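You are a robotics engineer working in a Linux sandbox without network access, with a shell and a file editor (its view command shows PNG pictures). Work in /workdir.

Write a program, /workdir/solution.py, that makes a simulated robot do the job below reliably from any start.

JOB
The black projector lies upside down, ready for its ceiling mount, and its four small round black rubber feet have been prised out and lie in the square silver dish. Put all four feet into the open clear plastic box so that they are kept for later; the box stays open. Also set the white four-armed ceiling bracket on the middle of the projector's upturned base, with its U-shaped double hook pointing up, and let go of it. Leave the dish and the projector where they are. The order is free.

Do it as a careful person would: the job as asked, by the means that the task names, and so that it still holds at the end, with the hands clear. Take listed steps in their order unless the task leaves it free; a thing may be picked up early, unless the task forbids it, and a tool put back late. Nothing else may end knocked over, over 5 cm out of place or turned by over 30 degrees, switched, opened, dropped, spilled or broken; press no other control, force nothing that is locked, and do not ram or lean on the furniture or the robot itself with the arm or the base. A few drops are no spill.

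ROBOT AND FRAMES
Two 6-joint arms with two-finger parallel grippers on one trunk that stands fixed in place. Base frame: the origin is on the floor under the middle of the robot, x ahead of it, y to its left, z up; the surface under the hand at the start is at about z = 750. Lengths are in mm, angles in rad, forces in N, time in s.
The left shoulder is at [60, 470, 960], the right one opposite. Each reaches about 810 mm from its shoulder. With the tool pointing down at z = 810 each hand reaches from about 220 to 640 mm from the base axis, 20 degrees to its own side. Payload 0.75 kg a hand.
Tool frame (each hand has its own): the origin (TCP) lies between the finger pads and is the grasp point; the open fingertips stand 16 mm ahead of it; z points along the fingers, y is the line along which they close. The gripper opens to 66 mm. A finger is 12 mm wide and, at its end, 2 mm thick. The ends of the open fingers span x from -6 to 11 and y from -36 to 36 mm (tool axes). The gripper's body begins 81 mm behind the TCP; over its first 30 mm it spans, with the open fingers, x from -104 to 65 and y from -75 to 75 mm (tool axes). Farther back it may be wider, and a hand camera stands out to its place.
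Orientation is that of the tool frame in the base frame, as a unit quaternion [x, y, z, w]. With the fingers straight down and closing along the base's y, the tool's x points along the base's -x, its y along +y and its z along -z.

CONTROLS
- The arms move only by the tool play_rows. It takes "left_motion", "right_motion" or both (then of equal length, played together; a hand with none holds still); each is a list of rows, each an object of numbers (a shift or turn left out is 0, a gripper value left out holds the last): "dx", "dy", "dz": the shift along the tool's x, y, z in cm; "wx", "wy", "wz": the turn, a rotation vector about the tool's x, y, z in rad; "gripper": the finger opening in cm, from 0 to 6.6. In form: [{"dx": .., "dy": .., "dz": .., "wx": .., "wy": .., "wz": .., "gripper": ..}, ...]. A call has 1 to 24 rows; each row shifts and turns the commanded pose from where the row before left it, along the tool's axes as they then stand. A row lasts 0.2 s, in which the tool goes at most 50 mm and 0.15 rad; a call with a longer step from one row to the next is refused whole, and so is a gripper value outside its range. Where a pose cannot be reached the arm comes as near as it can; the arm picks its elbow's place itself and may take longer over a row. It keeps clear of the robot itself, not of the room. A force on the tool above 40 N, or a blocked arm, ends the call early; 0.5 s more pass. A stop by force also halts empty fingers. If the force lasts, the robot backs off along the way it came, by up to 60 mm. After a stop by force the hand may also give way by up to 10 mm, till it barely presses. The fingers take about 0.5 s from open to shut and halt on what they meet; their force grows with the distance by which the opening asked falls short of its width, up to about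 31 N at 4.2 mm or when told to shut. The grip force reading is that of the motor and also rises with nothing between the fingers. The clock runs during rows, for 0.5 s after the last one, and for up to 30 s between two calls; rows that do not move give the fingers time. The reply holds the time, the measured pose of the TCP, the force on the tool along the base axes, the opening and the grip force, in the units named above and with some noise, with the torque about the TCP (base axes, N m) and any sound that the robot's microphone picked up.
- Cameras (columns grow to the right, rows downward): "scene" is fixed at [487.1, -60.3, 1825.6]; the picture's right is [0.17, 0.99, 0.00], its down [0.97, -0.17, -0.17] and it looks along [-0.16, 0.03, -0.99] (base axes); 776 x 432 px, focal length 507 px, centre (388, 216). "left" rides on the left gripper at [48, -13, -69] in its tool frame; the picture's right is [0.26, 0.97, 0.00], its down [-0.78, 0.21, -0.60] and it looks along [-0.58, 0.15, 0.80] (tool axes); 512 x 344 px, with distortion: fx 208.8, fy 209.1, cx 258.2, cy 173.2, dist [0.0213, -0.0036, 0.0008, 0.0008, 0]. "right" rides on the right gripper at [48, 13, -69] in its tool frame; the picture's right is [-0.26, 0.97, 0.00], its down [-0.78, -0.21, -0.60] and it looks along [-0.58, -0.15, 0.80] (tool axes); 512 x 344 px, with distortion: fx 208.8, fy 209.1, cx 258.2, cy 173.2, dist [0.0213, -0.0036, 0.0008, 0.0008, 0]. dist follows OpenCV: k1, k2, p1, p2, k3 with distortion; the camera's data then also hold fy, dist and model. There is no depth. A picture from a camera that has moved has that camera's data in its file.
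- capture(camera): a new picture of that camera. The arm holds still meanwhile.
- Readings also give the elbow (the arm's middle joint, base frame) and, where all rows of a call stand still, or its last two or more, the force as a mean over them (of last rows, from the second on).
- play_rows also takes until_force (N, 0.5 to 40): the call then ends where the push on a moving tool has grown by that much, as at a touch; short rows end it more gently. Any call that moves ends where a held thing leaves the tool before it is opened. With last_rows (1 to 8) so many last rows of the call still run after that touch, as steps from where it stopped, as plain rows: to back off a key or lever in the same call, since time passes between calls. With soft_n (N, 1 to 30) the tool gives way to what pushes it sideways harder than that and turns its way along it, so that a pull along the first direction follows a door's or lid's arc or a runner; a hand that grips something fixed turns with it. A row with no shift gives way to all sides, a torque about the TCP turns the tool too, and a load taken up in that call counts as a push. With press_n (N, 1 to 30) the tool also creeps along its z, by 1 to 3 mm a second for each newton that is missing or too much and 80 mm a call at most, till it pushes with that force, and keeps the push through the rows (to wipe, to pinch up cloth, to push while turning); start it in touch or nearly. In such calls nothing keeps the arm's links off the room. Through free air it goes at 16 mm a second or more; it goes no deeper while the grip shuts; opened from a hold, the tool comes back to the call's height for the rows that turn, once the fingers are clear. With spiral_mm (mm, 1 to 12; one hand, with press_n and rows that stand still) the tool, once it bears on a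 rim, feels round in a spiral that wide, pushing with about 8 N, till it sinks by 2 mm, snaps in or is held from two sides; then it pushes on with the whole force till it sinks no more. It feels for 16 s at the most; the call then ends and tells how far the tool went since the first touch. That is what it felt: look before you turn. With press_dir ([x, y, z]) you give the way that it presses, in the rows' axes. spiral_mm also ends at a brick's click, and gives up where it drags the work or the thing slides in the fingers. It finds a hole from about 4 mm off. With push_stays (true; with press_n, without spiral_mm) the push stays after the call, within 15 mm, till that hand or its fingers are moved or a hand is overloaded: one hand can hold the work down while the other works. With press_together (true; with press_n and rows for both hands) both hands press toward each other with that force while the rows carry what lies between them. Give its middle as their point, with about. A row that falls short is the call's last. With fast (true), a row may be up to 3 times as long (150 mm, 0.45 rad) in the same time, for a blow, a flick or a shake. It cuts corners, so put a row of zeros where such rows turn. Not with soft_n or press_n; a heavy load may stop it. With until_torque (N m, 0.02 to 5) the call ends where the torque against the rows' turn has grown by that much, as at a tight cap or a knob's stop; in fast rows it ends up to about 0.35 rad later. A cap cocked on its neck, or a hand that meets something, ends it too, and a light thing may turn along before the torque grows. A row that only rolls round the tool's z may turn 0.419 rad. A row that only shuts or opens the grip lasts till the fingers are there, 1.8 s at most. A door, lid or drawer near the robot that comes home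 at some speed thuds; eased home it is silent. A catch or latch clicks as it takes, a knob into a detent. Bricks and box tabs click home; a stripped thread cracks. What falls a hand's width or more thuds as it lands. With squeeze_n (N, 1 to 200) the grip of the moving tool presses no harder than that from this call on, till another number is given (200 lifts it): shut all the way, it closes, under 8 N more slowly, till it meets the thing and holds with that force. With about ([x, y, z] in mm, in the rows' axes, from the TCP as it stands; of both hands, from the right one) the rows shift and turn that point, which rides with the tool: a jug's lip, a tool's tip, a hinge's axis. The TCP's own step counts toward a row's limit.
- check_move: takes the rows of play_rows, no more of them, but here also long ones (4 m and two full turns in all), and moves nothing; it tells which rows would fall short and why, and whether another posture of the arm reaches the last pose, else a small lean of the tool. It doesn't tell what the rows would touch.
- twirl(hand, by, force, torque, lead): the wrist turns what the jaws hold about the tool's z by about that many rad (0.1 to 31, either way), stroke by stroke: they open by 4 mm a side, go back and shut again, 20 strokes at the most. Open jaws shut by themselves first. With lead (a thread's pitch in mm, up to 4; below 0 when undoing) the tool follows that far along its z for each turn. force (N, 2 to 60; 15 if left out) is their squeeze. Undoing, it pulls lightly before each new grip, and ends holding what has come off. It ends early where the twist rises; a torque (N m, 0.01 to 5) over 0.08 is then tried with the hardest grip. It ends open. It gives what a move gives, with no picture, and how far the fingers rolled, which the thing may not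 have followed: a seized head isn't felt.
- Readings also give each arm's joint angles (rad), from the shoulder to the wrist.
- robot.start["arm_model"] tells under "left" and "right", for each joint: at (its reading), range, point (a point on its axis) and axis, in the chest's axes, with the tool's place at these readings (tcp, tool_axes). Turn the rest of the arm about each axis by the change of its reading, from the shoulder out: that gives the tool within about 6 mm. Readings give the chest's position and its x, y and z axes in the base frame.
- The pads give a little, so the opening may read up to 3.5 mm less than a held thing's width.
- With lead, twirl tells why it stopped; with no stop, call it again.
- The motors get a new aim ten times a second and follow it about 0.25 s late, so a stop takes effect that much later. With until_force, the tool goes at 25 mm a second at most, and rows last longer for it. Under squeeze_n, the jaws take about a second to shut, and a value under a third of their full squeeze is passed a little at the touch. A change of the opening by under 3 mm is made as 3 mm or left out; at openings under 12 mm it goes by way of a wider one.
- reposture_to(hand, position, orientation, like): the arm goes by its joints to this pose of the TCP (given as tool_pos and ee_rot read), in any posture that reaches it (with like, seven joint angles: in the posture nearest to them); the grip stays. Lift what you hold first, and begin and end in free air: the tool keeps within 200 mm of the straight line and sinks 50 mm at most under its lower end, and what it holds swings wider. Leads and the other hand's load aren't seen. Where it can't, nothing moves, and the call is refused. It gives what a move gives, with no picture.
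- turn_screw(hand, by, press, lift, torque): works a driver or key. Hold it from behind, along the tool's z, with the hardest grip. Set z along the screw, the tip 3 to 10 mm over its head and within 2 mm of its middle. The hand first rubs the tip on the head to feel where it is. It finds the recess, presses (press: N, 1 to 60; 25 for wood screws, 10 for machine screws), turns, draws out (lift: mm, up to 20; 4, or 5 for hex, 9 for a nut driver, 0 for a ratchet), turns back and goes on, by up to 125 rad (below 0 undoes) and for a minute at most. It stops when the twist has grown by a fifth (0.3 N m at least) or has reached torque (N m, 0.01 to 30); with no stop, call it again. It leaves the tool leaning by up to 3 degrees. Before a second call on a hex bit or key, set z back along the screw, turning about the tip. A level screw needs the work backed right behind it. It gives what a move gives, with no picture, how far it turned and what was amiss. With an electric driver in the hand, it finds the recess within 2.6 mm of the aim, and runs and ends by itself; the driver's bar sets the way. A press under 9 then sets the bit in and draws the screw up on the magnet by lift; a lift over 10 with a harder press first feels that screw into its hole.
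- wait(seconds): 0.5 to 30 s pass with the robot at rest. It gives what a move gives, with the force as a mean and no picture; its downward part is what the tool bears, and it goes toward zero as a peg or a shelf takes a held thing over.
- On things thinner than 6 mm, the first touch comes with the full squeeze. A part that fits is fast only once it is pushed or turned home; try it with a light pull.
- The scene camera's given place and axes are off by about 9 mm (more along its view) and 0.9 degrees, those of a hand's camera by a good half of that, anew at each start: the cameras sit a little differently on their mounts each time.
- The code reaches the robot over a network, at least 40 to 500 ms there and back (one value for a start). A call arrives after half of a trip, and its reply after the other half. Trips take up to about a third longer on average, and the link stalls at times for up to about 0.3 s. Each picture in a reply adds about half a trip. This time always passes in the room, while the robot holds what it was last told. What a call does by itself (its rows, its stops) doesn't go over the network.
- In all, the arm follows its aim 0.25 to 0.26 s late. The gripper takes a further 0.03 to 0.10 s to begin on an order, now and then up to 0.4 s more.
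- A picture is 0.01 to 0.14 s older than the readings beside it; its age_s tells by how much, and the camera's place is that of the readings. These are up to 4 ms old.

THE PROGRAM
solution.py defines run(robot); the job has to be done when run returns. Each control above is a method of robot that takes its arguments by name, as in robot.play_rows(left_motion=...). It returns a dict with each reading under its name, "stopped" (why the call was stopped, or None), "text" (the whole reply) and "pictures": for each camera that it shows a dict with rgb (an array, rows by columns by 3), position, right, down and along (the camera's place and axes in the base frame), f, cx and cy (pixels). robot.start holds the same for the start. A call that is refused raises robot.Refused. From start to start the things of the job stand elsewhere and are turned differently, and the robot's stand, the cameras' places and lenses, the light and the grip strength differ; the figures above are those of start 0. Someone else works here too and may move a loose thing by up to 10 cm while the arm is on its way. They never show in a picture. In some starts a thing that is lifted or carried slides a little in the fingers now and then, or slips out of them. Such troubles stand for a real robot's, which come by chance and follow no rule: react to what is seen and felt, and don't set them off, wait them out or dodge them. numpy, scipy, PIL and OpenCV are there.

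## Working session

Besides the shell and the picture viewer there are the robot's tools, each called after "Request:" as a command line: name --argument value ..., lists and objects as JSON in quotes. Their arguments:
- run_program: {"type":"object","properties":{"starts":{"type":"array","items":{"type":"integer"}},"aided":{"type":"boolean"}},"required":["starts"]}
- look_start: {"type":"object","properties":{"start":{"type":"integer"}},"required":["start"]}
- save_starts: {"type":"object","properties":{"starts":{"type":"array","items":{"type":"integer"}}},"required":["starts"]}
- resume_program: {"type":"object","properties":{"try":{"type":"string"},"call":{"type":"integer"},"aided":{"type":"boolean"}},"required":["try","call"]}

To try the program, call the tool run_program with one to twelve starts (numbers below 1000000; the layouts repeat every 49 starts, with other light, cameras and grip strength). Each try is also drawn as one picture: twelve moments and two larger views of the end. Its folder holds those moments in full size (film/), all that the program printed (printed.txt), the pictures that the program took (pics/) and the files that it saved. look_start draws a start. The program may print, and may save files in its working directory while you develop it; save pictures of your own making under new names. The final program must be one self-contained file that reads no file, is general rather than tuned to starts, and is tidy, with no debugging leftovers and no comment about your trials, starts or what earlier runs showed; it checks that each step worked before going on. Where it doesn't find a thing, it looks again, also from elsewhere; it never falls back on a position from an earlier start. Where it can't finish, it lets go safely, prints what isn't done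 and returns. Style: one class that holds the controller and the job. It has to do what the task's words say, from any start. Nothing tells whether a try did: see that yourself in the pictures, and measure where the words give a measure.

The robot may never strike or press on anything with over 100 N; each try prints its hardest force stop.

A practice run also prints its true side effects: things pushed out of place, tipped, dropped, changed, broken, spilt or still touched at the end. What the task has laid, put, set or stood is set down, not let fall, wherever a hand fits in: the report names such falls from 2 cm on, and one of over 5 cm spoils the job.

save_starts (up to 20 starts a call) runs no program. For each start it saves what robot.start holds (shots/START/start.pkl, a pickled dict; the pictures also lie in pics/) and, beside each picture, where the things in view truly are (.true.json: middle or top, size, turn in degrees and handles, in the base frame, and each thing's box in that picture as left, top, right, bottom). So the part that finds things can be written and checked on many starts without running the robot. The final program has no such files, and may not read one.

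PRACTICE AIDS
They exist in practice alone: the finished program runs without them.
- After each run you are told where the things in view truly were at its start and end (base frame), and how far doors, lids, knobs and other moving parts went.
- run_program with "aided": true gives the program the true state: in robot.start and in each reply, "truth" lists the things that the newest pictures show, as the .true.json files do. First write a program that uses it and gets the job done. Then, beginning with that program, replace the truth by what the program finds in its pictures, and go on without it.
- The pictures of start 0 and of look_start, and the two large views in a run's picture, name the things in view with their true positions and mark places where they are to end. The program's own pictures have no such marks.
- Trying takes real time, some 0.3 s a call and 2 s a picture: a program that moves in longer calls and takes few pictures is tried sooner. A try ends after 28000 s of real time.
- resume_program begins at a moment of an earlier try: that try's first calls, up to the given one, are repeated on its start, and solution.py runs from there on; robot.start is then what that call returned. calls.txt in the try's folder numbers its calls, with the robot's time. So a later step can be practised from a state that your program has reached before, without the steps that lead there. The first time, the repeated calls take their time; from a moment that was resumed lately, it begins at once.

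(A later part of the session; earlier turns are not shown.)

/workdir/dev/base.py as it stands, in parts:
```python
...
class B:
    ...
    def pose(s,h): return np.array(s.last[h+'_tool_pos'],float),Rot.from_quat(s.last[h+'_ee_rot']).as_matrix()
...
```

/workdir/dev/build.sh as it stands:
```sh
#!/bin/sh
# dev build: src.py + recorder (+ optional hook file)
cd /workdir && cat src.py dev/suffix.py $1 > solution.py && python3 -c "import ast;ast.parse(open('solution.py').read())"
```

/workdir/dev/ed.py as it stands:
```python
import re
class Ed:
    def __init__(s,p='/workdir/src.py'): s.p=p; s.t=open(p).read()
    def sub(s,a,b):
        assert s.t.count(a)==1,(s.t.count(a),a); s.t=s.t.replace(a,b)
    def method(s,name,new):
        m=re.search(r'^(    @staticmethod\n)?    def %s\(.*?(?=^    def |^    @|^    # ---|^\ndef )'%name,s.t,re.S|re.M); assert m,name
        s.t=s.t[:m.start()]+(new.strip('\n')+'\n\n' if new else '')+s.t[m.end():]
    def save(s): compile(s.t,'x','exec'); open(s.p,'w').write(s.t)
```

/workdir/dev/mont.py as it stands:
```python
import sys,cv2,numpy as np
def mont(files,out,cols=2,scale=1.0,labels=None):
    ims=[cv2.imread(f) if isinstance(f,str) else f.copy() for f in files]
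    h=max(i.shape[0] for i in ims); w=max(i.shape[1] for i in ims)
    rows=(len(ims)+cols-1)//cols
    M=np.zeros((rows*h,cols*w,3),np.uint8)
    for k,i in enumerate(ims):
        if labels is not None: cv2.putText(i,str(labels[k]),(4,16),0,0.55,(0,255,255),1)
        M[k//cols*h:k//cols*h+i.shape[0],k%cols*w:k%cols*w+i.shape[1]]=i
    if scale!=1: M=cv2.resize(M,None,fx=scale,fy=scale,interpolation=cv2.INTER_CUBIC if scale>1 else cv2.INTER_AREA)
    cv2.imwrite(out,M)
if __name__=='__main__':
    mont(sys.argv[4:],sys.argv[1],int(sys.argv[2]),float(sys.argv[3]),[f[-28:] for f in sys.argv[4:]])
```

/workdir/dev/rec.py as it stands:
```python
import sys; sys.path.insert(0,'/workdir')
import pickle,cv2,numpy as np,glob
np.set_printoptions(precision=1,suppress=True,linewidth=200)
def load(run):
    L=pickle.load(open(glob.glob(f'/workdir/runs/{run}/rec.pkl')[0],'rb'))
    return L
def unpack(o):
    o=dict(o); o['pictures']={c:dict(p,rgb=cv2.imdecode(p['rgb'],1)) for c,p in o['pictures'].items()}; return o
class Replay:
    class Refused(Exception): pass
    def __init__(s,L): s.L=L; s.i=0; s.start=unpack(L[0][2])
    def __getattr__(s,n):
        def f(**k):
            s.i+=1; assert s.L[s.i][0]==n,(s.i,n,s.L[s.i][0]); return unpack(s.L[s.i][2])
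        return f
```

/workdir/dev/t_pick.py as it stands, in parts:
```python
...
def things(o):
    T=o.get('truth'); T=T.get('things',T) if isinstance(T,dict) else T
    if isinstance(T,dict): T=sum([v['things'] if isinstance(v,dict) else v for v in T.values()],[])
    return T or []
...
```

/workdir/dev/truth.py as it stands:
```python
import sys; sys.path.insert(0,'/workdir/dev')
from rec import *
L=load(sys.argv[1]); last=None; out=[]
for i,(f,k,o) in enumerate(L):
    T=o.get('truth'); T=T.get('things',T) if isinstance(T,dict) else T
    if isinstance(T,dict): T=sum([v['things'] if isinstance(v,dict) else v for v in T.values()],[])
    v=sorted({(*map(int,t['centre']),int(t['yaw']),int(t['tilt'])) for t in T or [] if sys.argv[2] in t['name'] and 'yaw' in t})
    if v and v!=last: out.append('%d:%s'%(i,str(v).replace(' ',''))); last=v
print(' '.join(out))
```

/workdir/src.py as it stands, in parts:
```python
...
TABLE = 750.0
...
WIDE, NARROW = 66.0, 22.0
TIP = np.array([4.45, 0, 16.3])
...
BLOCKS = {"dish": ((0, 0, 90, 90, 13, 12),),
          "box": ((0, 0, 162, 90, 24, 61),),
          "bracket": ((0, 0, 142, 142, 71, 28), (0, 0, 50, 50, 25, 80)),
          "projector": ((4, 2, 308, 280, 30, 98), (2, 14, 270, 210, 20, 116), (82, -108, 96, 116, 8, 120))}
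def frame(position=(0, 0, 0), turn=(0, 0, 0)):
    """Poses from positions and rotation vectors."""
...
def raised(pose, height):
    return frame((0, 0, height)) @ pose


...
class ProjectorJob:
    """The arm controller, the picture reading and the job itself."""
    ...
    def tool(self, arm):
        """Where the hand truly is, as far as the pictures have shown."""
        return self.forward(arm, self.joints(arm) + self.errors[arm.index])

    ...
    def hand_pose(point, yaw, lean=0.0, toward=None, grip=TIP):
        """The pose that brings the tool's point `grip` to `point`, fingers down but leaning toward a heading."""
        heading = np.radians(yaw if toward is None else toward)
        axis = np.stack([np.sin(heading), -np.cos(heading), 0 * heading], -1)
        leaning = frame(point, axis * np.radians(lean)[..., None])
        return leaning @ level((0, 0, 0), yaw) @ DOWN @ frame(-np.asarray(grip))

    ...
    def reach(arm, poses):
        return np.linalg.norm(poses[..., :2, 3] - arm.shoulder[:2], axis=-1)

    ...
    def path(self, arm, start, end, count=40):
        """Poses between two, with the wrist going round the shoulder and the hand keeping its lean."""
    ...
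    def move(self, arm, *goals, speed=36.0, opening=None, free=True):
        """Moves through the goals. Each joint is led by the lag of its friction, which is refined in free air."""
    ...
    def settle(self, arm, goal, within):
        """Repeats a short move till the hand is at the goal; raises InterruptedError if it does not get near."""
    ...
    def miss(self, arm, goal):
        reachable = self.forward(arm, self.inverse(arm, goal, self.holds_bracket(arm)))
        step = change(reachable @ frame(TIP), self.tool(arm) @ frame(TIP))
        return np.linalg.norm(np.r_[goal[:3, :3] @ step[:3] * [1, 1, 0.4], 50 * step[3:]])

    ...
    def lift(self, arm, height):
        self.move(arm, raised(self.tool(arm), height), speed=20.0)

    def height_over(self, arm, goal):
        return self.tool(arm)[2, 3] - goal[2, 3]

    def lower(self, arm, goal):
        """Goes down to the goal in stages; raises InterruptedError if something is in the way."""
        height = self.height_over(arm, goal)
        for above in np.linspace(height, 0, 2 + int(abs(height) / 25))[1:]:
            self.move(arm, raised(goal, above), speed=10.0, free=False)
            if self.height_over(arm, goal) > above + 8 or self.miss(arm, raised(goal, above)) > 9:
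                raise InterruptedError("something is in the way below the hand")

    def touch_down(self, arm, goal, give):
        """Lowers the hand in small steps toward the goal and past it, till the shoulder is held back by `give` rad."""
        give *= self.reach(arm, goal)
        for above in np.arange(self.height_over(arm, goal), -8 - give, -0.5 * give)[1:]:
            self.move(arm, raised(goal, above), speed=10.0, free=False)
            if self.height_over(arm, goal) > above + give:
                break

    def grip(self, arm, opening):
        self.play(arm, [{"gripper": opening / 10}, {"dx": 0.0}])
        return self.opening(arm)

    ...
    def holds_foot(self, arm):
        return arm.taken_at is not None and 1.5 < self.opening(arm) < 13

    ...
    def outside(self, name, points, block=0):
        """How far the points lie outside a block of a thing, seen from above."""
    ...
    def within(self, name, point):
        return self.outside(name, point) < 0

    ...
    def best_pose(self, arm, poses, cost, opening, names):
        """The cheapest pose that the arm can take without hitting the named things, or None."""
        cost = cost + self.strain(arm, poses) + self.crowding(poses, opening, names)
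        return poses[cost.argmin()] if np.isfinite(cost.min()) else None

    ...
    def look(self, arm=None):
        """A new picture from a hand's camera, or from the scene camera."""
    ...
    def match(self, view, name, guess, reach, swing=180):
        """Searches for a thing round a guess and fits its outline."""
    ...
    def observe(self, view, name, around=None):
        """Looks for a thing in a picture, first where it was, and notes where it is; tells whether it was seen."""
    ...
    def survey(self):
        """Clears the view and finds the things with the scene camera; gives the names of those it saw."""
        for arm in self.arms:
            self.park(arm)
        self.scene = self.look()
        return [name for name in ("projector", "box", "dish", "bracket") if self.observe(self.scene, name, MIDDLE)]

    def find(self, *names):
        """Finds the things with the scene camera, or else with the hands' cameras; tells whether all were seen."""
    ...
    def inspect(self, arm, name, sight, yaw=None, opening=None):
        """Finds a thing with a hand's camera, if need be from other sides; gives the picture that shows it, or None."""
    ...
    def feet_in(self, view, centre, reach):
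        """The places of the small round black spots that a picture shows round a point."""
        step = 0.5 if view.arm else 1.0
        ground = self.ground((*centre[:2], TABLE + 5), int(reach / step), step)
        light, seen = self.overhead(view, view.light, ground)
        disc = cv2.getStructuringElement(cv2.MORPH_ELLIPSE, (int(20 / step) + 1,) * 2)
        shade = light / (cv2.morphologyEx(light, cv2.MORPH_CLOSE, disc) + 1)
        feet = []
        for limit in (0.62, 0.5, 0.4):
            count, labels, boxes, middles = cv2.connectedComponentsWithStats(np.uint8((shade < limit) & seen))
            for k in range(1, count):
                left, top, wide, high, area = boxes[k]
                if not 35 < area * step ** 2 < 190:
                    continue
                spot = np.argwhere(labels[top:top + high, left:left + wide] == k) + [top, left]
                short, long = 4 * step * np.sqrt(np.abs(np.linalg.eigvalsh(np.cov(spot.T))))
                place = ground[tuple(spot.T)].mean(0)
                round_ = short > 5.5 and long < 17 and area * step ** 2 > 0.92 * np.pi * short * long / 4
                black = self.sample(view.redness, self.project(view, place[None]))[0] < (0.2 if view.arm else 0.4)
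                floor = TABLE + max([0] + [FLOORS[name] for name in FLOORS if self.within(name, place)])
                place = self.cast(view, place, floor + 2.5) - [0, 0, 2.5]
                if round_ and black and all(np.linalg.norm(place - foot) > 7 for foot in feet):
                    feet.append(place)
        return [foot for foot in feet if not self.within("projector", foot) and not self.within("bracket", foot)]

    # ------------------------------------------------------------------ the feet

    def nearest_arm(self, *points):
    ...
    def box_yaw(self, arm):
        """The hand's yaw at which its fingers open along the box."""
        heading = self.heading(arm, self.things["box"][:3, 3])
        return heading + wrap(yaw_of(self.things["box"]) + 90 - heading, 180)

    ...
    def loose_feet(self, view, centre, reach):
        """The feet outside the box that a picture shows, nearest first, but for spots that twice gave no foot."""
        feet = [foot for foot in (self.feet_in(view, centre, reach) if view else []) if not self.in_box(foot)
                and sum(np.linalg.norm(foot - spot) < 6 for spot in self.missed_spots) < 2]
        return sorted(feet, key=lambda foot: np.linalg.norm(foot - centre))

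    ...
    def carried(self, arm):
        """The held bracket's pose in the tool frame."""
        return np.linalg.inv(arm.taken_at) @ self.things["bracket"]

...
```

Request:
run_program --starts '[4]' --aided true

```text
start 4: the program ran to its end; ended at 229 s after 139 calls; force stops 0; side effects: projector is still touched; picture: runs/019_start4/film.png
truly, at the start (base frame, mm): rubber foot middle [312.0, 18.0, 756.0], turned -90.0 degrees; food box middle [307.0, -223.0, 780.0], turned 163.0 degrees; rubber foot middle [312.0, -18.0, 756.0], turned -90.0 degrees; rubber foot middle [348.0, 18.0, 756.0], turned -90.0 degrees; rubber foot middle [348.0, -18.0, 756.0], turned -90.0 degrees; ceiling bracket middle [560.0, -100.0, 775.0], turned -90.0 degrees; projector middle [340.0, 236.0, 810.0], turned -90.0 degrees; screw dish middle [330.0, 0.0, 756.0], turned -90.0 degrees; tilt foot middle [244.0, 220.0, 857.0], turned -90.0 degrees; focus ring middle [195.0, 154.0, 822.0], turned to 20.0 degrees (shut 0.0, open 120.0); lens cap middle [185.0, 154.0, 822.0], turned -90.0 degrees; lid middle [380.0, -550.0, 763.0], turned -90.0 degrees; first bracket arm middle [481.0, -85.0, 767.0], slid to 0.0 (shut -46.0, open 24.0); dust filter middle [369.0, 379.0, 817.0], turned -90.0 degrees; video lead plug middle [620.0, -520.0, 755.0], turned 0.0 degrees; second bracket arm middle [544.0, -17.0, 767.0], slid to -0.0 (shut -48.0, open 22.0)
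truly, at the end (base frame, mm): rubber foot middle [316.0, 32.0, 756.0], turned -83.0 degrees; food box middle [307.0, -223.0, 780.0], turned 163.0 degrees; rubber foot middle [321.0, -3.0, 756.0], turned -87.0 degrees; rubber foot middle [353.0, 43.0, 756.0], turned -83.0 degrees; rubber foot middle [356.0, -2.0, 756.0], turned -86.0 degrees; ceiling bracket middle [560.0, -100.0, 775.0], turned -90.0 degrees; projector middle [340.0, 237.0, 810.0], turned -90.0 degrees; screw dish middle [337.0, 19.0, 756.0], turned -85.0 degrees; first bracket arm middle [481.0, -85.0, 767.0], slid to 0.0 (shut -46.0, open 24.0); focus ring middle [195.0, 155.0, 823.0], turned to 20.0 degrees (shut 0.0, open 120.0); second bracket arm middle [544.0, -17.0, 767.0], slid to -0.0 (shut -48.0, open 22.0); lens cap middle [185.0, 155.0, 823.0], turned -90.0 degrees; second arm pivot middle [557.0, -39.0, 774.0], turned to 0.0 degrees (shut -60.0, open 40.0); tilt foot middle [244.0, 221.0, 857.0], turned -90.0 degrees; bracket yoke middle [560.0, -99.0, 792.0], turned to 0.0 degrees (shut 0.0, open 360.0); third bracket arm middle [629.0, -109.0, 767.0], slid to -0.0 (shut -34.0, open 36.0)
truly, parts that move: focus ring turns from 0 (shut) to 120 (open) degrees: 20 at the start, 20 to 20 on the way, 20 at the end; first bracket arm slides from -46 (shut) to 24 (open) mm: 0 at the start, 0 to 0 on the way, 0 at the end; second bracket arm slides from -48 (shut) to 22 (open) mm: -0 at the start, -0 to -0 on the way, -0 at the end; bracket yoke turns from 0 (shut) to 360 (open) degrees: 0 at the start, 0 to 0 on the way, 0 at the end; fourth bracket arm slides from -48 (shut) to 22 (open) mm: 0 at the start, 0 to 0 on the way, 0 at the end; third bracket arm slides from -34 (shut) to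 36 (open) mm: -0 at the start, -0 to -0 on the way, -0 at the end; first arm pivot turns from -60 (shut) to 40 (open) degrees: 0 at the start, 0 to 0 on the way, 0 at the end; second arm pivot turns from -60 (shut) to 40 (open) degrees: 0 at the start, 0 to 0 on the way, 0 at the end
0 0 floor 3.0 +0.0 w8.9 dish 330 0 756 foot 347 19 766
0 0 floor 1.9 +1.6 w8.9 dish 330 0 756 foot 347 19 766
0 0 floor 3.8 +3.1 w0.0 dish 330 0 756 foot 348 21 757
0 7 floor 2.4 +0.0 w9.5 dish 331 1 756 foot 349 23 770
-45 0 floor 2.3 +0.0 w8.9 dish 333 3 767 foot 351 26 768
-90 0 floor 3.5 +0.0 w8.9 dish 335 2 764 foot 354 24 769
-90 0 floor 1.3 +1.6 w8.9 dish 334 2 768 foot 353 24 769
0 0 floor 2.3 +2.2 w0.0 dish 336 10 756 foot 353 33 756
0 0 floor 14.4 +0.0 w0.0 dish 337 19 756 foot 353 43 756
calls 140 seated False cpu 6 feet 0
```

```bash
cd /workdir && cat > dev/h_stick.py <<'EOF'
def _things(o):
    T=o.get('truth'); T=T.get('things',T) if isinstance(T,dict) else T
    if isinstance(T,dict): T=sum([v['things'] if isinstance(v,dict) else v for v in T.values()],[])
    return T or []
def _hook(J):
    def go():
        J.find(*BLOCKS); arm=J.arms[0]; log=open('exp.txt','w')
        v=J.inspect(arm,'dish',(-10,0,100),opening=WIDE); d=J.things['dish'][:3,3]
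        foot=J.loose_feet(v,d+[20,20,0],60)[0]
        trials=[(p,yaw,op) for p in [(18,18),(22,17),(19,23),(25,8),(8,8),(24,24)] for yaw in (0,90) for op in (7,0,5.5)]
        for (p,yaw,op),nx in zip(trials,trials[1:]+trials[:1]):
            g=J.hand_pose(foot,yaw,0,0)
            J.move(arm,raised(J.tool(arm),10),raised(g,22),opening=NARROW); v=J.look(arm); J.observe(v,'dish'); foot=J.loose_feet(v,foot,60)[0]
            g=J.hand_pose(foot,yaw,0,0); J.settle(arm,raised(g,6.5),1.6); J.touch_down(arm,g,0.006); h=J.height_over(arm,g)
            at=J.tool(arm); w=J.grip(arm,op); gf=J.reading['right_gripper_force']; J.lift(arm,10); T=_things(J.reading)
            D=np.array([t['centre'] for t in T if 'dish' in t['name']][0]); F=min([t['centre'] for t in T if 'rubber' in t['name']],key=lambda c:np.linalg.norm(c[:2]-foot[:2]))
            print('(%d,%d) y%d op%g fl%.1f w%.1f f%d z%d/%d%s;'%(*(F-D)[:2],yaw,op,h,w,gf,D[2]-756,F[2]-756,' LIFT' if D[2]>758 else ''),file=log,flush=True)
            sh=np.r_[np.array(nx[0])-(F-D)[:2],0]*(F[2]>759)
            J.settle(arm,frame(sh)@raised(at,6),1.5); J.lower(arm,frame(sh)@raised(at,0.5)); J.grip(arm,NARROW); foot=foot+sh
    J.run=go
EOF
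dev/build.sh dev/h_stick.py
```

```text
(no output)
```

Request:
run_program --starts '[25]' --aided true

```text
start 25: the program ran to its end; ended at 585 s after 365 calls; force stops 0; side effects: none; picture: runs/020_start25/film.png
truly, at the start (base frame, mm): rubber foot middle [312.0, -32.0, 756.0], turned -90.0 degrees; food box middle [335.0, -207.0, 780.0], turned 83.0 degrees; rubber foot middle [312.0, -68.0, 756.0], turned -90.0 degrees; rubber foot middle [348.0, -32.0, 756.0], turned -90.0 degrees; rubber foot middle [348.0, -68.0, 756.0], turned -90.0 degrees; ceiling bracket middle [560.0, -150.0, 775.0], turned -90.0 degrees; projector middle [365.0, 468.0, 810.0], turned 1.0 degrees; screw dish middle [330.0, -50.0, 756.0], turned -90.0 degrees; lens cap middle [450.0, 314.0, 822.0], turned 1.0 degrees; tilt foot middle [383.0, 372.0, 857.0], turned 1.0 degrees; focus ring middle [450.0, 324.0, 822.0], turned to 20.0 degrees (shut 0.0, open 120.0); first bracket arm middle [481.0, -135.0, 767.0], slid to 0.0 (shut -46.0, open 24.0); first arm pivot middle [502.0, -147.0, 774.0], turned to 0.0 degrees (shut -60.0, open 40.0); bracket yoke middle [560.0, -150.0, 792.0], turned to 0.0 degrees (shut 0.0, open 360.0); fourth arm pivot middle [563.0, -211.0, 774.0], turned to -0.0 degrees (shut -60.0, open 40.0); second arm pivot middle [557.0, -90.0, 774.0], turned to 0.0 degrees (shut -60.0, open 40.0)
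truly, at the end (base frame, mm): rubber foot middle [399.0, 40.0, 757.0], turned -95.0 degrees; food box middle [335.0, -207.0, 780.0], turned 83.0 degrees; rubber foot middle [382.0, 34.0, 757.0], turned -79.0 degrees; rubber foot middle [392.0, 59.0, 756.0], turned -65.0 degrees; rubber foot middle [392.0, 58.0, 762.0], turned -67.0 degrees; ceiling bracket middle [560.0, -150.0, 775.0], turned -90.0 degrees; projector middle [365.0, 468.0, 810.0], turned 1.0 degrees; screw dish middle [377.0, 35.0, 756.0], turned -81.0 degrees; second bracket arm middle [544.0, -67.0, 767.0], slid to -0.0 (shut -48.0, open 22.0); first bracket arm middle [481.0, -135.0, 767.0], slid to 0.0 (shut -46.0, open 24.0); second arm pivot middle [557.0, -90.0, 774.0], turned to 0.0 degrees (shut -60.0, open 40.0); first arm pivot middle [502.0, -147.0, 774.0], turned to 0.0 degrees (shut -60.0, open 40.0); bracket yoke middle [560.0, -150.0, 792.0], turned to 0.0 degrees (shut 0.0, open 360.0); dust filter middle [222.0, 494.0, 817.0], turned 1.0 degrees; third arm pivot middle [618.0, -153.0, 774.0], turned to -0.0 degrees (shut -60.0, open 40.0); lens cap middle [450.0, 314.0, 822.0], turned 1.0 degrees
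truly, parts that move: focus ring turns from 0 (shut) to 120 (open) degrees: 20 at the start, 20 to 20 on the way, 20 at the end; first bracket arm slides from -46 (shut) to 24 (open) mm: 0 at the start, 0 to 0 on the way, 0 at the end; first arm pivot turns from -60 (shut) to 40 (open) degrees: 0 at the start, 0 to 0 on the way, 0 at the end; bracket yoke turns from 0 (shut) to 360 (open) degrees: 0 at the start, 0 to 0 on the way, 0 at the end; fourth arm pivot turns from -60 (shut) to 40 (open) degrees: -0 at the start, -0 to -0 on the way, -0 at the end; second arm pivot turns from -60 (shut) to 40 (open) degrees: 0 at the start, 0 to 0 on the way, 0 at the end; second bracket arm slides from -48 (shut) to 22 (open) mm: -0 at the start, -0 to -0 on the way, -0 at the end; fourth bracket arm slides from -48 (shut) to 22 (open) mm: 0 at the start, 0 to 0 on the way, 0 at the end
Traceback (most recent call last):
  File "solution.py", line 1109, in run
    try: _hook(job); job.run()
                     ~~~~~~~^^
  File "solution.py", line 1127, in go
    J.move(arm,raised(J.tool(arm),10),raised(g,22),opening=NARROW); v=J.look(arm); J.observe(v,'dish'); foot=J.loose_feet(v,foot,60)[0]
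                                                                                                             ~~~~~~~~~~~~~~~~~~~~~~~^^^
IndexError: list index out of range

calls 366 seated False cpu 11 feet 0
```

```bash
cd /workdir && cat runs/020_start25/exp.txt | paste - - -
```

```text
(17,15) y0 op7 fl0.8 w9.3 f12 z0/11;	(17,18) y0 op0 fl1.1 w9.0 f32 z0/9;	(20,16) y0 op5.5 fl1.9 w9.0 f20 z0/11;
(13,21) y90 op7 fl1.6 w9.3 f11 z0/12;	(22,17) y90 op0 fl1.6 w9.0 f32 z0/9;	(27,19) y90 op5.5 fl2.1 w9.3 f15 z0/12;
(21,12) y0 op7 fl1.9 w9.3 f10 z0/10;	(22,12) y0 op0 fl1.6 w9.0 f33 z0/13;	(22,11) y0 op5.5 fl1.6 w9.0 f18 z0/13;
(22,18) y90 op7 fl3.0 w9.3 f10 z0/9;	(20,-16) y90 op0 fl0.9 w9.0 f33 z0/10;	(23,16) y90 op5.5 fl1.7 w5.8 f0 z0/0;
(24,16) y0 op7 fl1.8 w10.6 f10 z0/19;	(19,21) y0 op0 fl1.8 w9.9 f32 z0/16;	(23,22) y0 op5.5 fl1.8 w10.2 f16 z0/8;
(15,18) y90 op7 fl1.5 w9.6 f19 z0/13;	(23,24) y90 op0 fl0.9 w9.3 f33 z0/13;	(-24,18) y90 op5.5 fl2.0 w9.3 f14 z0/11;
(25,8) y0 op7 fl9.8 w6.4 f0 z0/1;	(25,0) y0 op0 fl2.2 w9.0 f33 z0/9;	(23,3) y0 op5.5 fl1.6 w9.3 f16 z0/17;
(-23,-23) y90 op7 fl0.9 w9.3 f9 z0/10;	(5,-1) y90 op0 fl7.5 w0.0 f24 z0/1;	(5,-1) y90 op5.5 fl2.2 w9.0 f22 z12/12 LIFT;
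```

```bash
cd /workdir && python3 - <<'EOF'
t=open('dev/h_stick.py').read()
t=t[:t.index('        foot=J.loose_feet(v,d+')]+'''        def state(foot):
            T=_things(J.reading); D=np.array([t['centre'] for t in T if 'dish' in t['name']][0]); F=min([t for t in T if 'rubber' in t['name']],key=lambda t:np.linalg.norm(t['centre'][:2]-foot[:2]))
            return D[2]>758,'[d%d,%d,%d f%d,%d,%d t%d]'%(*(D-[330,-50,756]),*(F['centre']-D),F['tilt'])
        def find(foot):
            g=J.hand_pose(foot,45,0,0)
            J.move(arm,raised(J.tool(arm),10),raised(g,22),opening=NARROW); v=J.look(arm); J.observe(v,'dish'); foot=J.loose_feet(v,foot,60)[0]
            return foot,J.hand_pose(foot,45,0,0)
        feet=J.loose_feet(v,d,60)
        for n,(off,give,shut) in enumerate([(12,.006,0),(12,.006,1),(9,.006,0),(15,.006,1),(12,.02,0),(9,.015,1),(8,.015,0),(15,.015,0)]):
            foot,g=find(feet[n%4]); p=g@frame((0,off,0)); J.settle(arm,raised(p,12),1.2); J.touch_down(arm,raised(p,4),give); s='poke %d %g %d h%.1f '%(off,give,shut,J.height_over(arm,p))+state(foot)[1]
            if shut: J.grip(arm,0); s+=state(foot)[1]
            foot,g=find(foot); feet[n%4]=foot; J.settle(arm,raised(g,9),1.4); J.touch_down(arm,g,0.006); at=J.tool(arm); s+=' w%.1f'%J.grip(arm,0)
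            for turn in [(0,0,0.4),(0.12,0,0),(0,0.2,0),(-0.25,0,0),None]:
                J.lift(arm,10); up,t=state(foot); s+=' '+('LIFT' if up else 'ok')+t
                J.lower(arm,raised(at,0 if up else 3))
                if not up or not turn: break
                J.move(arm,at@frame(TIP,turn)@frame(-TIP),speed=10.,free=False); s+=' T'+state(foot)[1]; J.move(arm,at,speed=10.,free=False)
            J.grip(arm,NARROW); print(s,file=log,flush=True)
    J.run=go
'''
open('dev/h_stick2.py','w').write(t)
EOF
dev/build.sh dev/h_stick2.py
```

```text
(no output)
```

Request:
run_program --starts '[25]' --aided true

```text
start 25: the program ran to its end; ended at 171 s after 100 calls; force stops 0; side effects: none; picture: runs/021_start25/film.png
truly, at the start (base frame, mm): rubber foot middle [312.0, -32.0, 756.0], turned -90.0 degrees; food box middle [335.0, -207.0, 780.0], turned 83.0 degrees; rubber foot middle [312.0, -68.0, 756.0], turned -90.0 degrees; rubber foot middle [348.0, -32.0, 756.0], turned -90.0 degrees; rubber foot middle [348.0, -68.0, 756.0], turned -90.0 degrees; ceiling bracket middle [560.0, -150.0, 775.0], turned -90.0 degrees; projector middle [365.0, 468.0, 810.0], turned 1.0 degrees; screw dish middle [330.0, -50.0, 756.0], turned -90.0 degrees; lens cap middle [450.0, 314.0, 822.0], turned 1.0 degrees; tilt foot middle [383.0, 372.0, 857.0], turned 1.0 degrees; focus ring middle [450.0, 324.0, 822.0], turned to 20.0 degrees (shut 0.0, open 120.0); first bracket arm middle [481.0, -135.0, 767.0], slid to 0.0 (shut -46.0, open 24.0); first arm pivot middle [502.0, -147.0, 774.0], turned to 0.0 degrees (shut -60.0, open 40.0); bracket yoke middle [560.0, -150.0, 792.0], turned to 0.0 degrees (shut 0.0, open 360.0);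 fourth arm pivot middle [563.0, -211.0, 774.0], turned to -0.0 degrees (shut -60.0, open 40.0); second arm pivot middle [557.0, -90.0, 774.0], turned to 0.0 degrees (shut -60.0, open 40.0)
truly, at the end (base frame, mm): food box middle [335.0, -207.0, 780.0], turned 83.0 degrees; rubber foot middle [309.0, -61.0, 757.0], turned -91.0 degrees; rubber foot middle [348.0, -29.0, 757.0], turned -90.0 degrees; rubber foot middle [349.0, -65.0, 757.0], turned -90.0 degrees; ceiling bracket middle [560.0, -150.0, 775.0], turned -90.0 degrees; projector middle [365.0, 468.0, 810.0], turned 1.0 degrees; screw dish middle [331.0, -47.0, 756.0], turned -90.0 degrees; first bracket arm middle [481.0, -135.0, 767.0], slid to 0.0 (shut -46.0, open 24.0); first arm pivot middle [502.0, -147.0, 774.0], turned to 0.0 degrees (shut -60.0, open 40.0); second bracket arm middle [544.0, -67.0, 767.0], slid to -0.0 (shut -48.0, open 22.0); second arm pivot middle [557.0, -90.0, 774.0], turned to 0.0 degrees (shut -60.0, open 40.0); bracket yoke middle [560.0, -150.0, 792.0], turned to 0.0 degrees (shut 0.0, open 360.0); dust filter middle [222.0, 494.0, 817.0], turned 1.0 degrees; fourth arm pivot middle [563.0, -211.0, 774.0], turned to -0.0 degrees (shut -60.0, open 40.0); fourth bracket arm middle [576.0, -233.0, 767.0], slid to 0.0 (shut -48.0, open 22.0); third arm pivot middle [618.0, -153.0, 774.0], turned to -0.0 degrees (shut -60.0, open 40.0)
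truly, parts that move: focus ring turns from 0 (shut) to 120 (open) degrees: 20 at the start, 20 to 20 on the way, 20 at the end; first bracket arm slides from -46 (shut) to 24 (open) mm: 0 at the start, 0 to 0 on the way, 0 at the end; first arm pivot turns from -60 (shut) to 40 (open) degrees: 0 at the start, 0 to 0 on the way, 0 at the end; bracket yoke turns from 0 (shut) to 360 (open) degrees: 0 at the start, 0 to 0 on the way, 0 at the end; fourth arm pivot turns from -60 (shut) to 40 (open) degrees: -0 at the start, -0 to -0 on the way, -0 at the end; second arm pivot turns from -60 (shut) to 40 (open) degrees: 0 at the start, 0 to 0 on the way, 0 at the end; second bracket arm slides from -48 (shut) to 22 (open) mm: -0 at the start, -0 to -0 on the way, -0 at the end; fourth bracket arm slides from -48 (shut) to 22 (open) mm: 0 at the start, 0 to 0 on the way, 0 at the end
lution.py", line 1132, in go
    foot,g=find(feet[n%4]); p=g@frame((0,off,0)); J.settle(arm,raised(p,12),1.2); J.touch_down(arm,raised(p,4),give); s='poke %d %g %d h%.1f '%(off,give,shut,J.height_over(arm,p))+state(foot)[1]
           ~~~~^^^^^^^^^^^
  File "solution.py", line 1128, in find
    J.move(arm,raised(J.tool(arm),10),raised(g,22),opening=NARROW); v=J.look(arm); J.observe(v,'dish'); foot=J.loose_feet(v,foot,60)[0]
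                                                                                                             ~~~~~~~~~~~~~~~~~~~~~~~^^^
IndexError: list index out of range

calls 101 seated False cpu 6 feet 0
```

```bash
cd /workdir && cat runs/021_start25/exp.txt
```

```text
poke 12 0.006 0 h7.5 [d0,0,0 f18,18,0 t0] w9.0 LIFT[d-1,0,9 f19,18,0 t0] T[d-5,7,0 f24,10,1 t1] LIFT[d1,1,9 f18,18,1 t1] T[d0,-1,0 f18,19,2 t7] ok[d0,-1,0 f17,19,13 t0]
poke 12 0.006 1 h6.9 [d0,-1,0 f18,-18,0 t1][d-5,5,0 f18,-18,0 t1] w9.0 ok[d0,3,0 f-23,-13,12 t0]
poke 9 0.006 0 h6.4 [d0,4,0 f-18,18,0 t5] w9.0 LIFT[d2,4,9 f-19,19,1 t0] T[d-8,-4,0 f-10,25,1 t0] LIFT[d1,3,9 f-19,19,1 t0] T[d1,3,0 f-20,19,1 t7] ok[d1,3,0 f-18,20,12 t0]
```

```bash
cd /workdir && f(){ awk -v a=$2 -v b=$3 '$1>=a && $1<=b' runs/$1/trace.txt | grep -v "settle\|touch_down\|pinch" | sed 's/lag \[\[.*//; s/match(viewR, dish, <[^>]*>/m/; s/ -> None//' | tr -s ' ' | cut -c1-135; }; f 018_start4 8 11; echo; f 018_start9 35 42; python3 dev/truth.py 018_start9 rubber | tr ' ' '\n' | awk -F: '$1>=30 && $1<=46'; echo; f 018_start17 36 41
```

```text
 8 m, 20, 10) -> fit(<330.9 -3.0 747.3 y1.4 t0.4> 0.92/0.92)
 8 learn(viewR, dish) now <333.6 -4.4 750.0 y0.4 t0.0> errs [-0.4, -0.3, -0.0, 0.1, 0.2, 0.6]
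 8 feet_in(viewR, [333.6, -4.4, 750.0], 60) -> ([315.0, 13.1, 754.0], [315.5, -23.0, 754.0], [351.5, -22.5, 754.0], [351.5, 13.3, 754.0
 8 pick_foot(R, [351.5, 13.3, 754.0]) -> False
 8 move(R, <350.8 12.1 792.8 y58.9 t20.0>) err [0.6, 1.4, -0.2] rot 0.2 
 10 m, 20, 10) -> fit(<334.8 -5.0 749.8 y0.6 t0.1> 0.48/0.48)
 10 learn(viewR, dish) now <333.6 -4.2 750.0 y0.2 t0.0> errs [-0.2, -0.3, 0.0, -0.1, 0.2, 1.2]
 10 feet_in(viewR, [351.5, 13.3, 754.0], 110) -> ([315.1, 13.8, 754.0], [351.0, -22.4, 754.0], [351.2, 14.1, 754.0])
 10 move(R, <350.4 12.9 778.8 y58.9 t20.0>) err [-1.2, 1.7, 0.8] rot 0.3 
 11 move(R, <350.4 12.9 778.8 y58.9 t20.0>) err [-0.0, 1.3, 0.5] rot 0.3 

 35 m, 20, 10) -> fit(<280.0 -50.0 749.9 y-0.2 t0.0> 0.95/0.95)
 35 learn(viewR, dish) now <279.6 -50.8 750.0 y-0.2 t0.0> errs [-0.1, 0.0, -0.4, -1.0, 1.6, 3.4]
 35 feet_in(viewR, [279.6, -50.8, 750.0], 60) -> ([261.2, -69.2, 754.0], [297.6, -69.1, 754.0], [297.4, -33.2, 754.0])
 35 pick_foot(R, [297.4, -33.2, 754.0]) -> False
 35 move(R, <299.5 -29.3 792.3 y61.5 t0.0>) err [0.0, -0.4, -0.1] rot 0.2 
 37 m, 20, 10) -> fit(<279.9 -51.6 750.1 y-0.1 t0.2> 0.54/0.54)
 37 learn(viewR, dish) now <279.3 -51.4 750.0 y-0.2 t0.0> errs [-0.1, 0.0, -0.4, -1.0, 1.6, 3.5]
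 37 feet_in(viewR, [297.4, -33.2, 754.0], 110) -> ([261.2, -69.6, 754.0], [297.4, -69.7, 754.0], [297.5, -33.2, 754.0], [320.3, -16.0, 
 37 move(R, <299.6 -29.3 778.3 y61.5 t0.0>) err [0.8, 2.5, 0.2] rot 0.4 
 38 move(R, <299.6 -29.3 778.3 y61.5 t0.0>) err [0.1, -0.5, -1.0] rot 0.2 
 39 move(R, <299.6 -29.3 775.8 y61.5 t0.0>) err [1.0, 0.5, 1.5] rot 0.3 
 40 move(R, <299.6 -29.3 774.3 y61.5 t0.0>) err [1.0, -0.6, 1.5] rot 0.3 
 41 move(R, <299.6 -29.3 772.8 y61.5 t0.0>) err [0.5, 0.7, 3.0] rot 0.4 
 42 move(R, <299.6 -29.3 777.0 y61.5 t0.0>) err [0.3, -0.9, -1.2] rot 0.2 
30:[(267,-283,761,155,1),(298,-67,756,-90,0),(298,-31,756,-90,0)]
31:[(267,-283,757,155,0),(298,-67,756,-90,0),(298,-31,756,-90,0)]
34:[(262,-67,756,-90,0),(298,-67,756,-90,0),(298,-31,756,-90,0)]
43:[(262,-67,756,-90,0),(296,-30,756,-90,0),(298,-67,756,-89,0)]
44:[(262,-67,756,-90,0),(296,-31,757,-90,0),(298,-67,756,-89,0)]

 36 m, 20, 10) -> fit(<332.6 -52.6 750.2 y0.1 t0.2> 0.93/0.93)
 36 learn(viewR, dish) now <332.2 -52.7 750.0 y0.1 t0.0> errs [-0.4, 0.4, 0.0, -3.2, 0.9, 1.7]
 36 feet_in(viewR, [332.2, -52.7, 750.0], 60) -> ([314.0, -71.3, 754.0], [350.3, -71.1, 754.0], [350.2, -34.9, 754.0])
 36 pick_foot(R, [350.2, -34.9, 754.0]) -> False
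 36 move(R, <354.3 -36.7 792.3 y-23.7 t0.0>) err [0.6, -0.3, 1.0] rot 0.3 
 38 m, 20, 10) -> fit(<332.7 -54.8 749.8 y0.3 t0.4> 0.44/0.44)
 38 learn(viewR, dish) now <331.1 -54.4 750.0 y-0.1 t0.0> errs [-0.2, 0.4, 0.1, -3.2, 1.0, 2.1]
 38 feet_in(viewR, [350.2, -34.9, 754.0], 110) -> ([313.3, -72.3, 754.0], [320.5, -46.3, 754.0], [353.4, -47.2, 754.0], [373.5, -41.3, 
 38 move(R, <357.7 -48.3 792.3 y-14.8 t0.0>) err [1.0, -0.0, -0.9] rot 0.2 
 40 m, 20, 10) -> fit(<331.0 -54.5 749.6 y0.1 t0.1> 0.36/0.36)
 40 m, 140, 180) -> fit(<301.1 -53.2 749.5 y-17.1 t0.1> 0.08/0.45)
 40 learn(viewR, dish) now <331.0 -54.4 750.0 y0.0 t0.0> errs [-0.2, 0.3, 0.1, -3.2, 1.0, 2.1]
 40 feet_in(viewR, [353.4, -47.2, 754.0], 110) -> ([313.1, -72.3, 754.0], [320.4, -46.5, 754.0], [359.8, -57.8, 754.0])
 40 move(R, <364.2 -58.3 792.3 y-6.0 t0.0>) err [0.0, 0.2, 1.1] rot 0.4 
```

```bash
cd /workdir && cat > dev/pics.py <<'EOF'
import sys; sys.path.insert(0,'/workdir/dev')
from rec import *
from mont import mont
ims=[];lab=[]
crop=sys.argv[1]=='c'
for spec in sys.argv[2:]:
    run,idx=spec.split(':'); L=load(run)
    for i in map(int,idx.split(',')):
        f,k,o=L[i]; im=np.ascontiguousarray(unpack(o)['pictures'][k['camera']]['rgb'][...,::-1])
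        ims.append(np.ascontiguousarray(im[10:250,120:400]) if crop else im); lab.append('%s:%d'%(run,i))
mont(ims,'/tmp/m.png',3,1.5 if crop else 0.9,lab)
EOF
python3 dev/pics.py c 018_start17:37,39 018_start4:9
```

```text
(no output)
```

View /tmp/m.png

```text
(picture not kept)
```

```bash
cd /workdir && cat > /tmp/e6.py <<'EOF'
import sys; sys.path.insert(0,'/workdir/dev')
from ed import Ed
e=Ed()
e.method('touch_down','''
    def touch_down(self, arm, goal, start, give):
        """Steps down from `start` above the goal and on past it, till the shoulder is held back by `give` rad."""
        give *= self.reach(arm, goal)
        for above in np.arange(start, -8 - give, -0.5 * give):
            self.move(arm, raised(goal, above), speed=10.0, free=False)
            if self.height_over(arm, goal) > above + give:
                break
''')
e.sub('''                    hanging = self.tool(arm) @ self.carried(arm)
                    self.touch_down(arm, raised(self.tool(arm), TABLE - hanging[2, 3]), 0.016)
''','''                    height = (self.tool(arm) @ self.carried(arm))[2, 3] - TABLE
                    self.touch_down(arm, raised(self.tool(arm), -height), height - 5, 0.016)
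''')
e.sub('self.touch_down(arm, goal, 0.016)','self.touch_down(arm, goal, 2, 0.016)')
e.sub('''        if self.holds_foot(arm) and self.within("dish", foot):
            view = self.look(arm)
            standing, lifted = (self.match(view, "dish", raised(self.things["dish"], up), 12, 5) for up in (0, 15))
            if lifted.matched > standing.matched + 0.05:
                raise InterruptedError("the dish came up with the foot")
''','')
e.method('pinch','''
    def pinch(self, arm, grasp):
        """Feels for the floor, eases the fingertips off it, shuts them and peels the rubber off by tipping it."""
        self.settle(arm, raised(grasp, 10), 1.6)
        self.touch_down(arm, grasp, 0.5, 0.006)
        floor = raised(grasp, self.height_over(arm, grasp))
        for above in (0.8, 0.0, -0.6, -1.2):
            self.move(arm, raised(floor, above), speed=10.0, free=False)
            if self.height_over(arm, floor) < 1.2:
                break
        if self.miss(arm, grasp) < 4.5:
            arm.taken_at = self.tool(arm)
            self.grip(arm, 0)
        tipped = raised(self.tool(arm), 1) @ frame(TIP, [(0.16, 0, 0), (-0.16, 0, 0)]) @ frame(-TIP)
        tipped = self.best_pose(arm, tipped, 0, NARROW, ("box", "bracket", "projector"))
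        if self.holds_foot(arm) and tipped is not None:
            self.move(arm, tipped, speed=15.0, free=False)
''')
e.sub('''            if not self.inspect(arm, "box", (-10, 0, 50), self.box_yaw(arm)) or not self.holds_foot(arm):
                return False
''','''            view = self.inspect(arm, "box", (-10, 0, 50), self.box_yaw(arm))
            if not view or not self.holds_foot(arm) or self.dish_clings(view):
                return False
''')
e.sub('''    def put_foot(self, arm):''','''    def dish_clings(self, view):
        """Whether a hand's picture shows the dish hanging under the held foot."""
        fit = self.match(view, "dish", self.tool(view.arm) @ self.carried(view.arm, "dish"), 12, 5)
        return fit.matched > max(0.17, 0.6 * fit.seen)

    def put_foot(self, arm):''')
e.method('carried','')
e.sub('''    def let_go(self, arm):''','''    def carried(self, arm, name="bracket"):
        """The pose in the tool frame of a thing that has come along since the grip."""
        return np.linalg.inv(arm.taken_at) @ self.things[name]

    def let_go(self, arm):''')
e.save()
EOF
python3 /tmp/e6.py; cat > dev/t_feet.py <<'EOF'
import sys,inspect,textwrap; sys.path.insert(0,'/workdir/dev')
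from t_pick import *
import src
from src import *
code=textwrap.dedent(inspect.getsource(ProjectorJob.feet_in))
code=code.replace("                feet.append(place)","""                feet.append(place)
                m=np.uint8(labels==k); rim=cv2.morphologyEx(m,cv2.MORPH_GRADIENT,np.ones((3,3)))>0
                core=np.median(light[m>0]); ring=(cv2.dilate(m,np.ones((13,13)))>0)&(cv2.dilate(m,np.ones((9,9)))==0)
                g=np.hypot(*np.gradient(light))/step; gl=np.hypot(*np.gradient(np.log(light+5)))/step
                FEAT[tuple(place)]=(np.median(g[rim])/(np.median(light[ring])-core),np.median(gl[rim]),np.linalg.norm(place-view.pose[:3,3]),limit,short,long,np.median(shade[m>0]))""")
src.FEAT={}; exec(code,src.__dict__); ProjectorJob.feet_in=src.feet_in
class One:
    def __init__(s,st): s.start=st
    def capture(s,camera): return s.next
rows=[]
for run in sys.argv[2:]:
    L=load(run); R=One(unpack(L[0][2])); J=ProjectorJob(R)
    for i,(f,k,o) in enumerate(L[:140]):
        if f!='capture': J.reading=o; continue
        R.next=unpack(o)
        if k['camera']=='scene':
            if not J.things:
                for a in J.arms: a.parked=True
                J.survey()
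            continue
        a=J.arms[k['camera']=='left']; v=J.look(a); p=J.tool(a)[:3,3]
        n=min(('dish','box','bracket'),key=lambda n:np.linalg.norm(J.things[n][:2,3]-p[:2]))
        if not J.observe(v,n): continue
        T=[t['centre'] for x in (o,J.reading) for t in things(x) if 'rubber' in t['name']]
        for ft in J.feet_in(v,p,130):
            d=min([np.linalg.norm(ft[:2]-t[:2]) for t in T]+[99]); rows.append((run,i,n,d,'dish' if J.within('dish',ft) else 'box' if J.within('box',ft) else 'table',*src.FEAT[tuple(ft)],float(J.outside('dish',ft))))
pickle.dump(rows,open(sys.argv[1],'wb'))
EOF
export OMP_NUM_THREADS=1; (python3 dev/t_feet.py /tmp/f1.pkl 018_start17 018_start9 018_start31 018_start19 & python3 dev/t_feet.py /tmp/f2.pkl 018_start27 017_start4 017_start7 017_start14 011_start1; wait); python3 - <<'EOF'
import pickle,numpy as np
np.set_printoptions(precision=2,suppress=True,linewidth=200)
R=pickle.load(open('/tmp/f1.pkl','rb'))+pickle.load(open('/tmp/f2.pkl','rb'))
for w in ('dish','box','table'):
    for tr in (1,0):
        A=np.array([r[5:] for r in R if r[4]==w and (r[3]<8)==tr])
        if len(A): print(w,tr,len(A),'sharp',np.percentile(A[:,0],[0,3,50,90,100]),'log',np.percentile(A[:,1],[0,3,50,90,100]),'short',np.percentile(A[:,4],[0,3,50,100]),'out',np.percentile(A[:,7],[0,50,100]))
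EOF
```

```text
Traceback (most recent call last):
  File "/workdir/dev/t_feet.py", line 27, in <module>
    n=min(('dish','box','bracket'),key=lambda n:np.linalg.norm(J.things[n][:2,3]-p[:2]))
  File "/workdir/dev/t_feet.py", line 27, in <lambda>
    n=min(('dish','box','bracket'),key=lambda n:np.linalg.norm(J.things[n][:2,3]-p[:2]))
                                                               ~~~~~~~~^^^
KeyError: 'dish'
Traceback (most recent call last):
  File "<stdin>", line 3, in <module>
FileNotFoundError: [Errno 2] No such file or directory: '/tmp/f1.pkl'
```

```bash
cd /workdir && grep "viewS, dish" runs/018_start9/trace.txt | head -3 | cut -c1-150; sed -i 's/if not J.things:/if len(J.things)<4:/' dev/t_feet.py; export OMP_NUM_THREADS=1; python3 dev/t_feet.py /tmp/f1.pkl 018_start17 018_start9 018_start31 018_start19; cat > dev/t_feet_stat.py <<'EOF'
import pickle,numpy as np
np.set_printoptions(precision=2,suppress=True,linewidth=200)
R=pickle.load(open('/tmp/f1.pkl','rb'))+pickle.load(open('/tmp/f2.pkl','rb'))
for w in ('dish','box','table'):
    for tr in (1,0):
        A=np.array([r[5:] for r in R if r[4]==w and (r[3]<8)==tr])
        if len(A): print(w,tr,len(A),'sharp',np.percentile(A[:,0],[0,3,50,90,100]),'log',np.percentile(A[:,1],[0,3,50,90,100]),'short',np.percentile(A[:,4],[0,3,50,100]),'out',np.percentile(A[:,7],[0,50,100]))
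EOF
python3 dev/t_feet_stat.py
```

```text
  6   match(viewS, dish, <450.0 0.0 750.0 y0.0 t0.0>, 560, 180) -> fit(<275.1 -53.1 751.0 y0.8 t0.1> 0.67/1.00)
  7   match(viewS, dish, <450.0 0.0 750.0 y0.0 t0.0>, 560, 180) -> fit(<277.2 -55.3 751.2 y-0.7 t0.1> 0.82/1.00)
  7   learn(viewS, dish) -> None now <277.3 -55.2 750.0 y-0.7 t0.0> errs [0.1, -0.1, -2.4, -0.3, -0.5, 0.1]Traceback (most recent call last):
  File "/workdir/dev/t_feet.py", line 27, in <module>
    n=min(('dish','box','bracket'),key=lambda n:np.linalg.norm(J.things[n][:2,3]-p[:2]))
  File "/workdir/dev/t_feet.py", line 27, in <lambda>
    n=min(('dish','box','bracket'),key=lambda n:np.linalg.norm(J.things[n][:2,3]-p[:2]))
                                                               ~~~~~~~~^^^
KeyError: 'dish'
Traceback (most recent call last):
  File "/workdir/dev/t_feet_stat.py", line 3, in <module>
    R=pickle.load(open('/tmp/f1.pkl','rb'))+pickle.load(open('/tmp/f2.pkl','rb'))
                  ~~~~^^^^^^^^^^^^^^^^^^^^
FileNotFoundError: [Errno 2] No such file or directory: '/tmp/f1.pkl'
```

```bash
cd /workdir && python3 - <<'EOF'
import sys; sys.path.insert(0,'/workdir/dev')
from ed import Ed
e=Ed()
e.sub('needed = max(0.25, 0.6 * fit.seen) if near else max(0.35, 0.68 * fit.seen)','needed = max(0.25 if near else 0.35, 0.6 * fit.seen)')
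e.save()
EOF
export OMP_NUM_THREADS=1; python3 dev/t_feet.py /tmp/f1.pkl 018_start17 018_start9 018_start31 018_start19; python3 dev/t_feet_stat.py
```

```text
Traceback (most recent call last):
  File "/workdir/dev/t_feet.py", line 27, in <module>
    n=min(('dish','box','bracket'),key=lambda n:np.linalg.norm(J.things[n][:2,3]-p[:2]))
  File "/workdir/dev/t_feet.py", line 27, in <lambda>
    n=min(('dish','box','bracket'),key=lambda n:np.linalg.norm(J.things[n][:2,3]-p[:2]))
                                                               ~~~~~~~~^^^
KeyError: 'dish'
Traceback (most recent call last):
  File "/workdir/dev/t_feet_stat.py", line 3, in <module>
    R=pickle.load(open('/tmp/f1.pkl','rb'))+pickle.load(open('/tmp/f2.pkl','rb'))
                  ~~~~^^^^^^^^^^^^^^^^^^^^
FileNotFoundError: [Errno 2] No such file or directory: '/tmp/f1.pkl'
```

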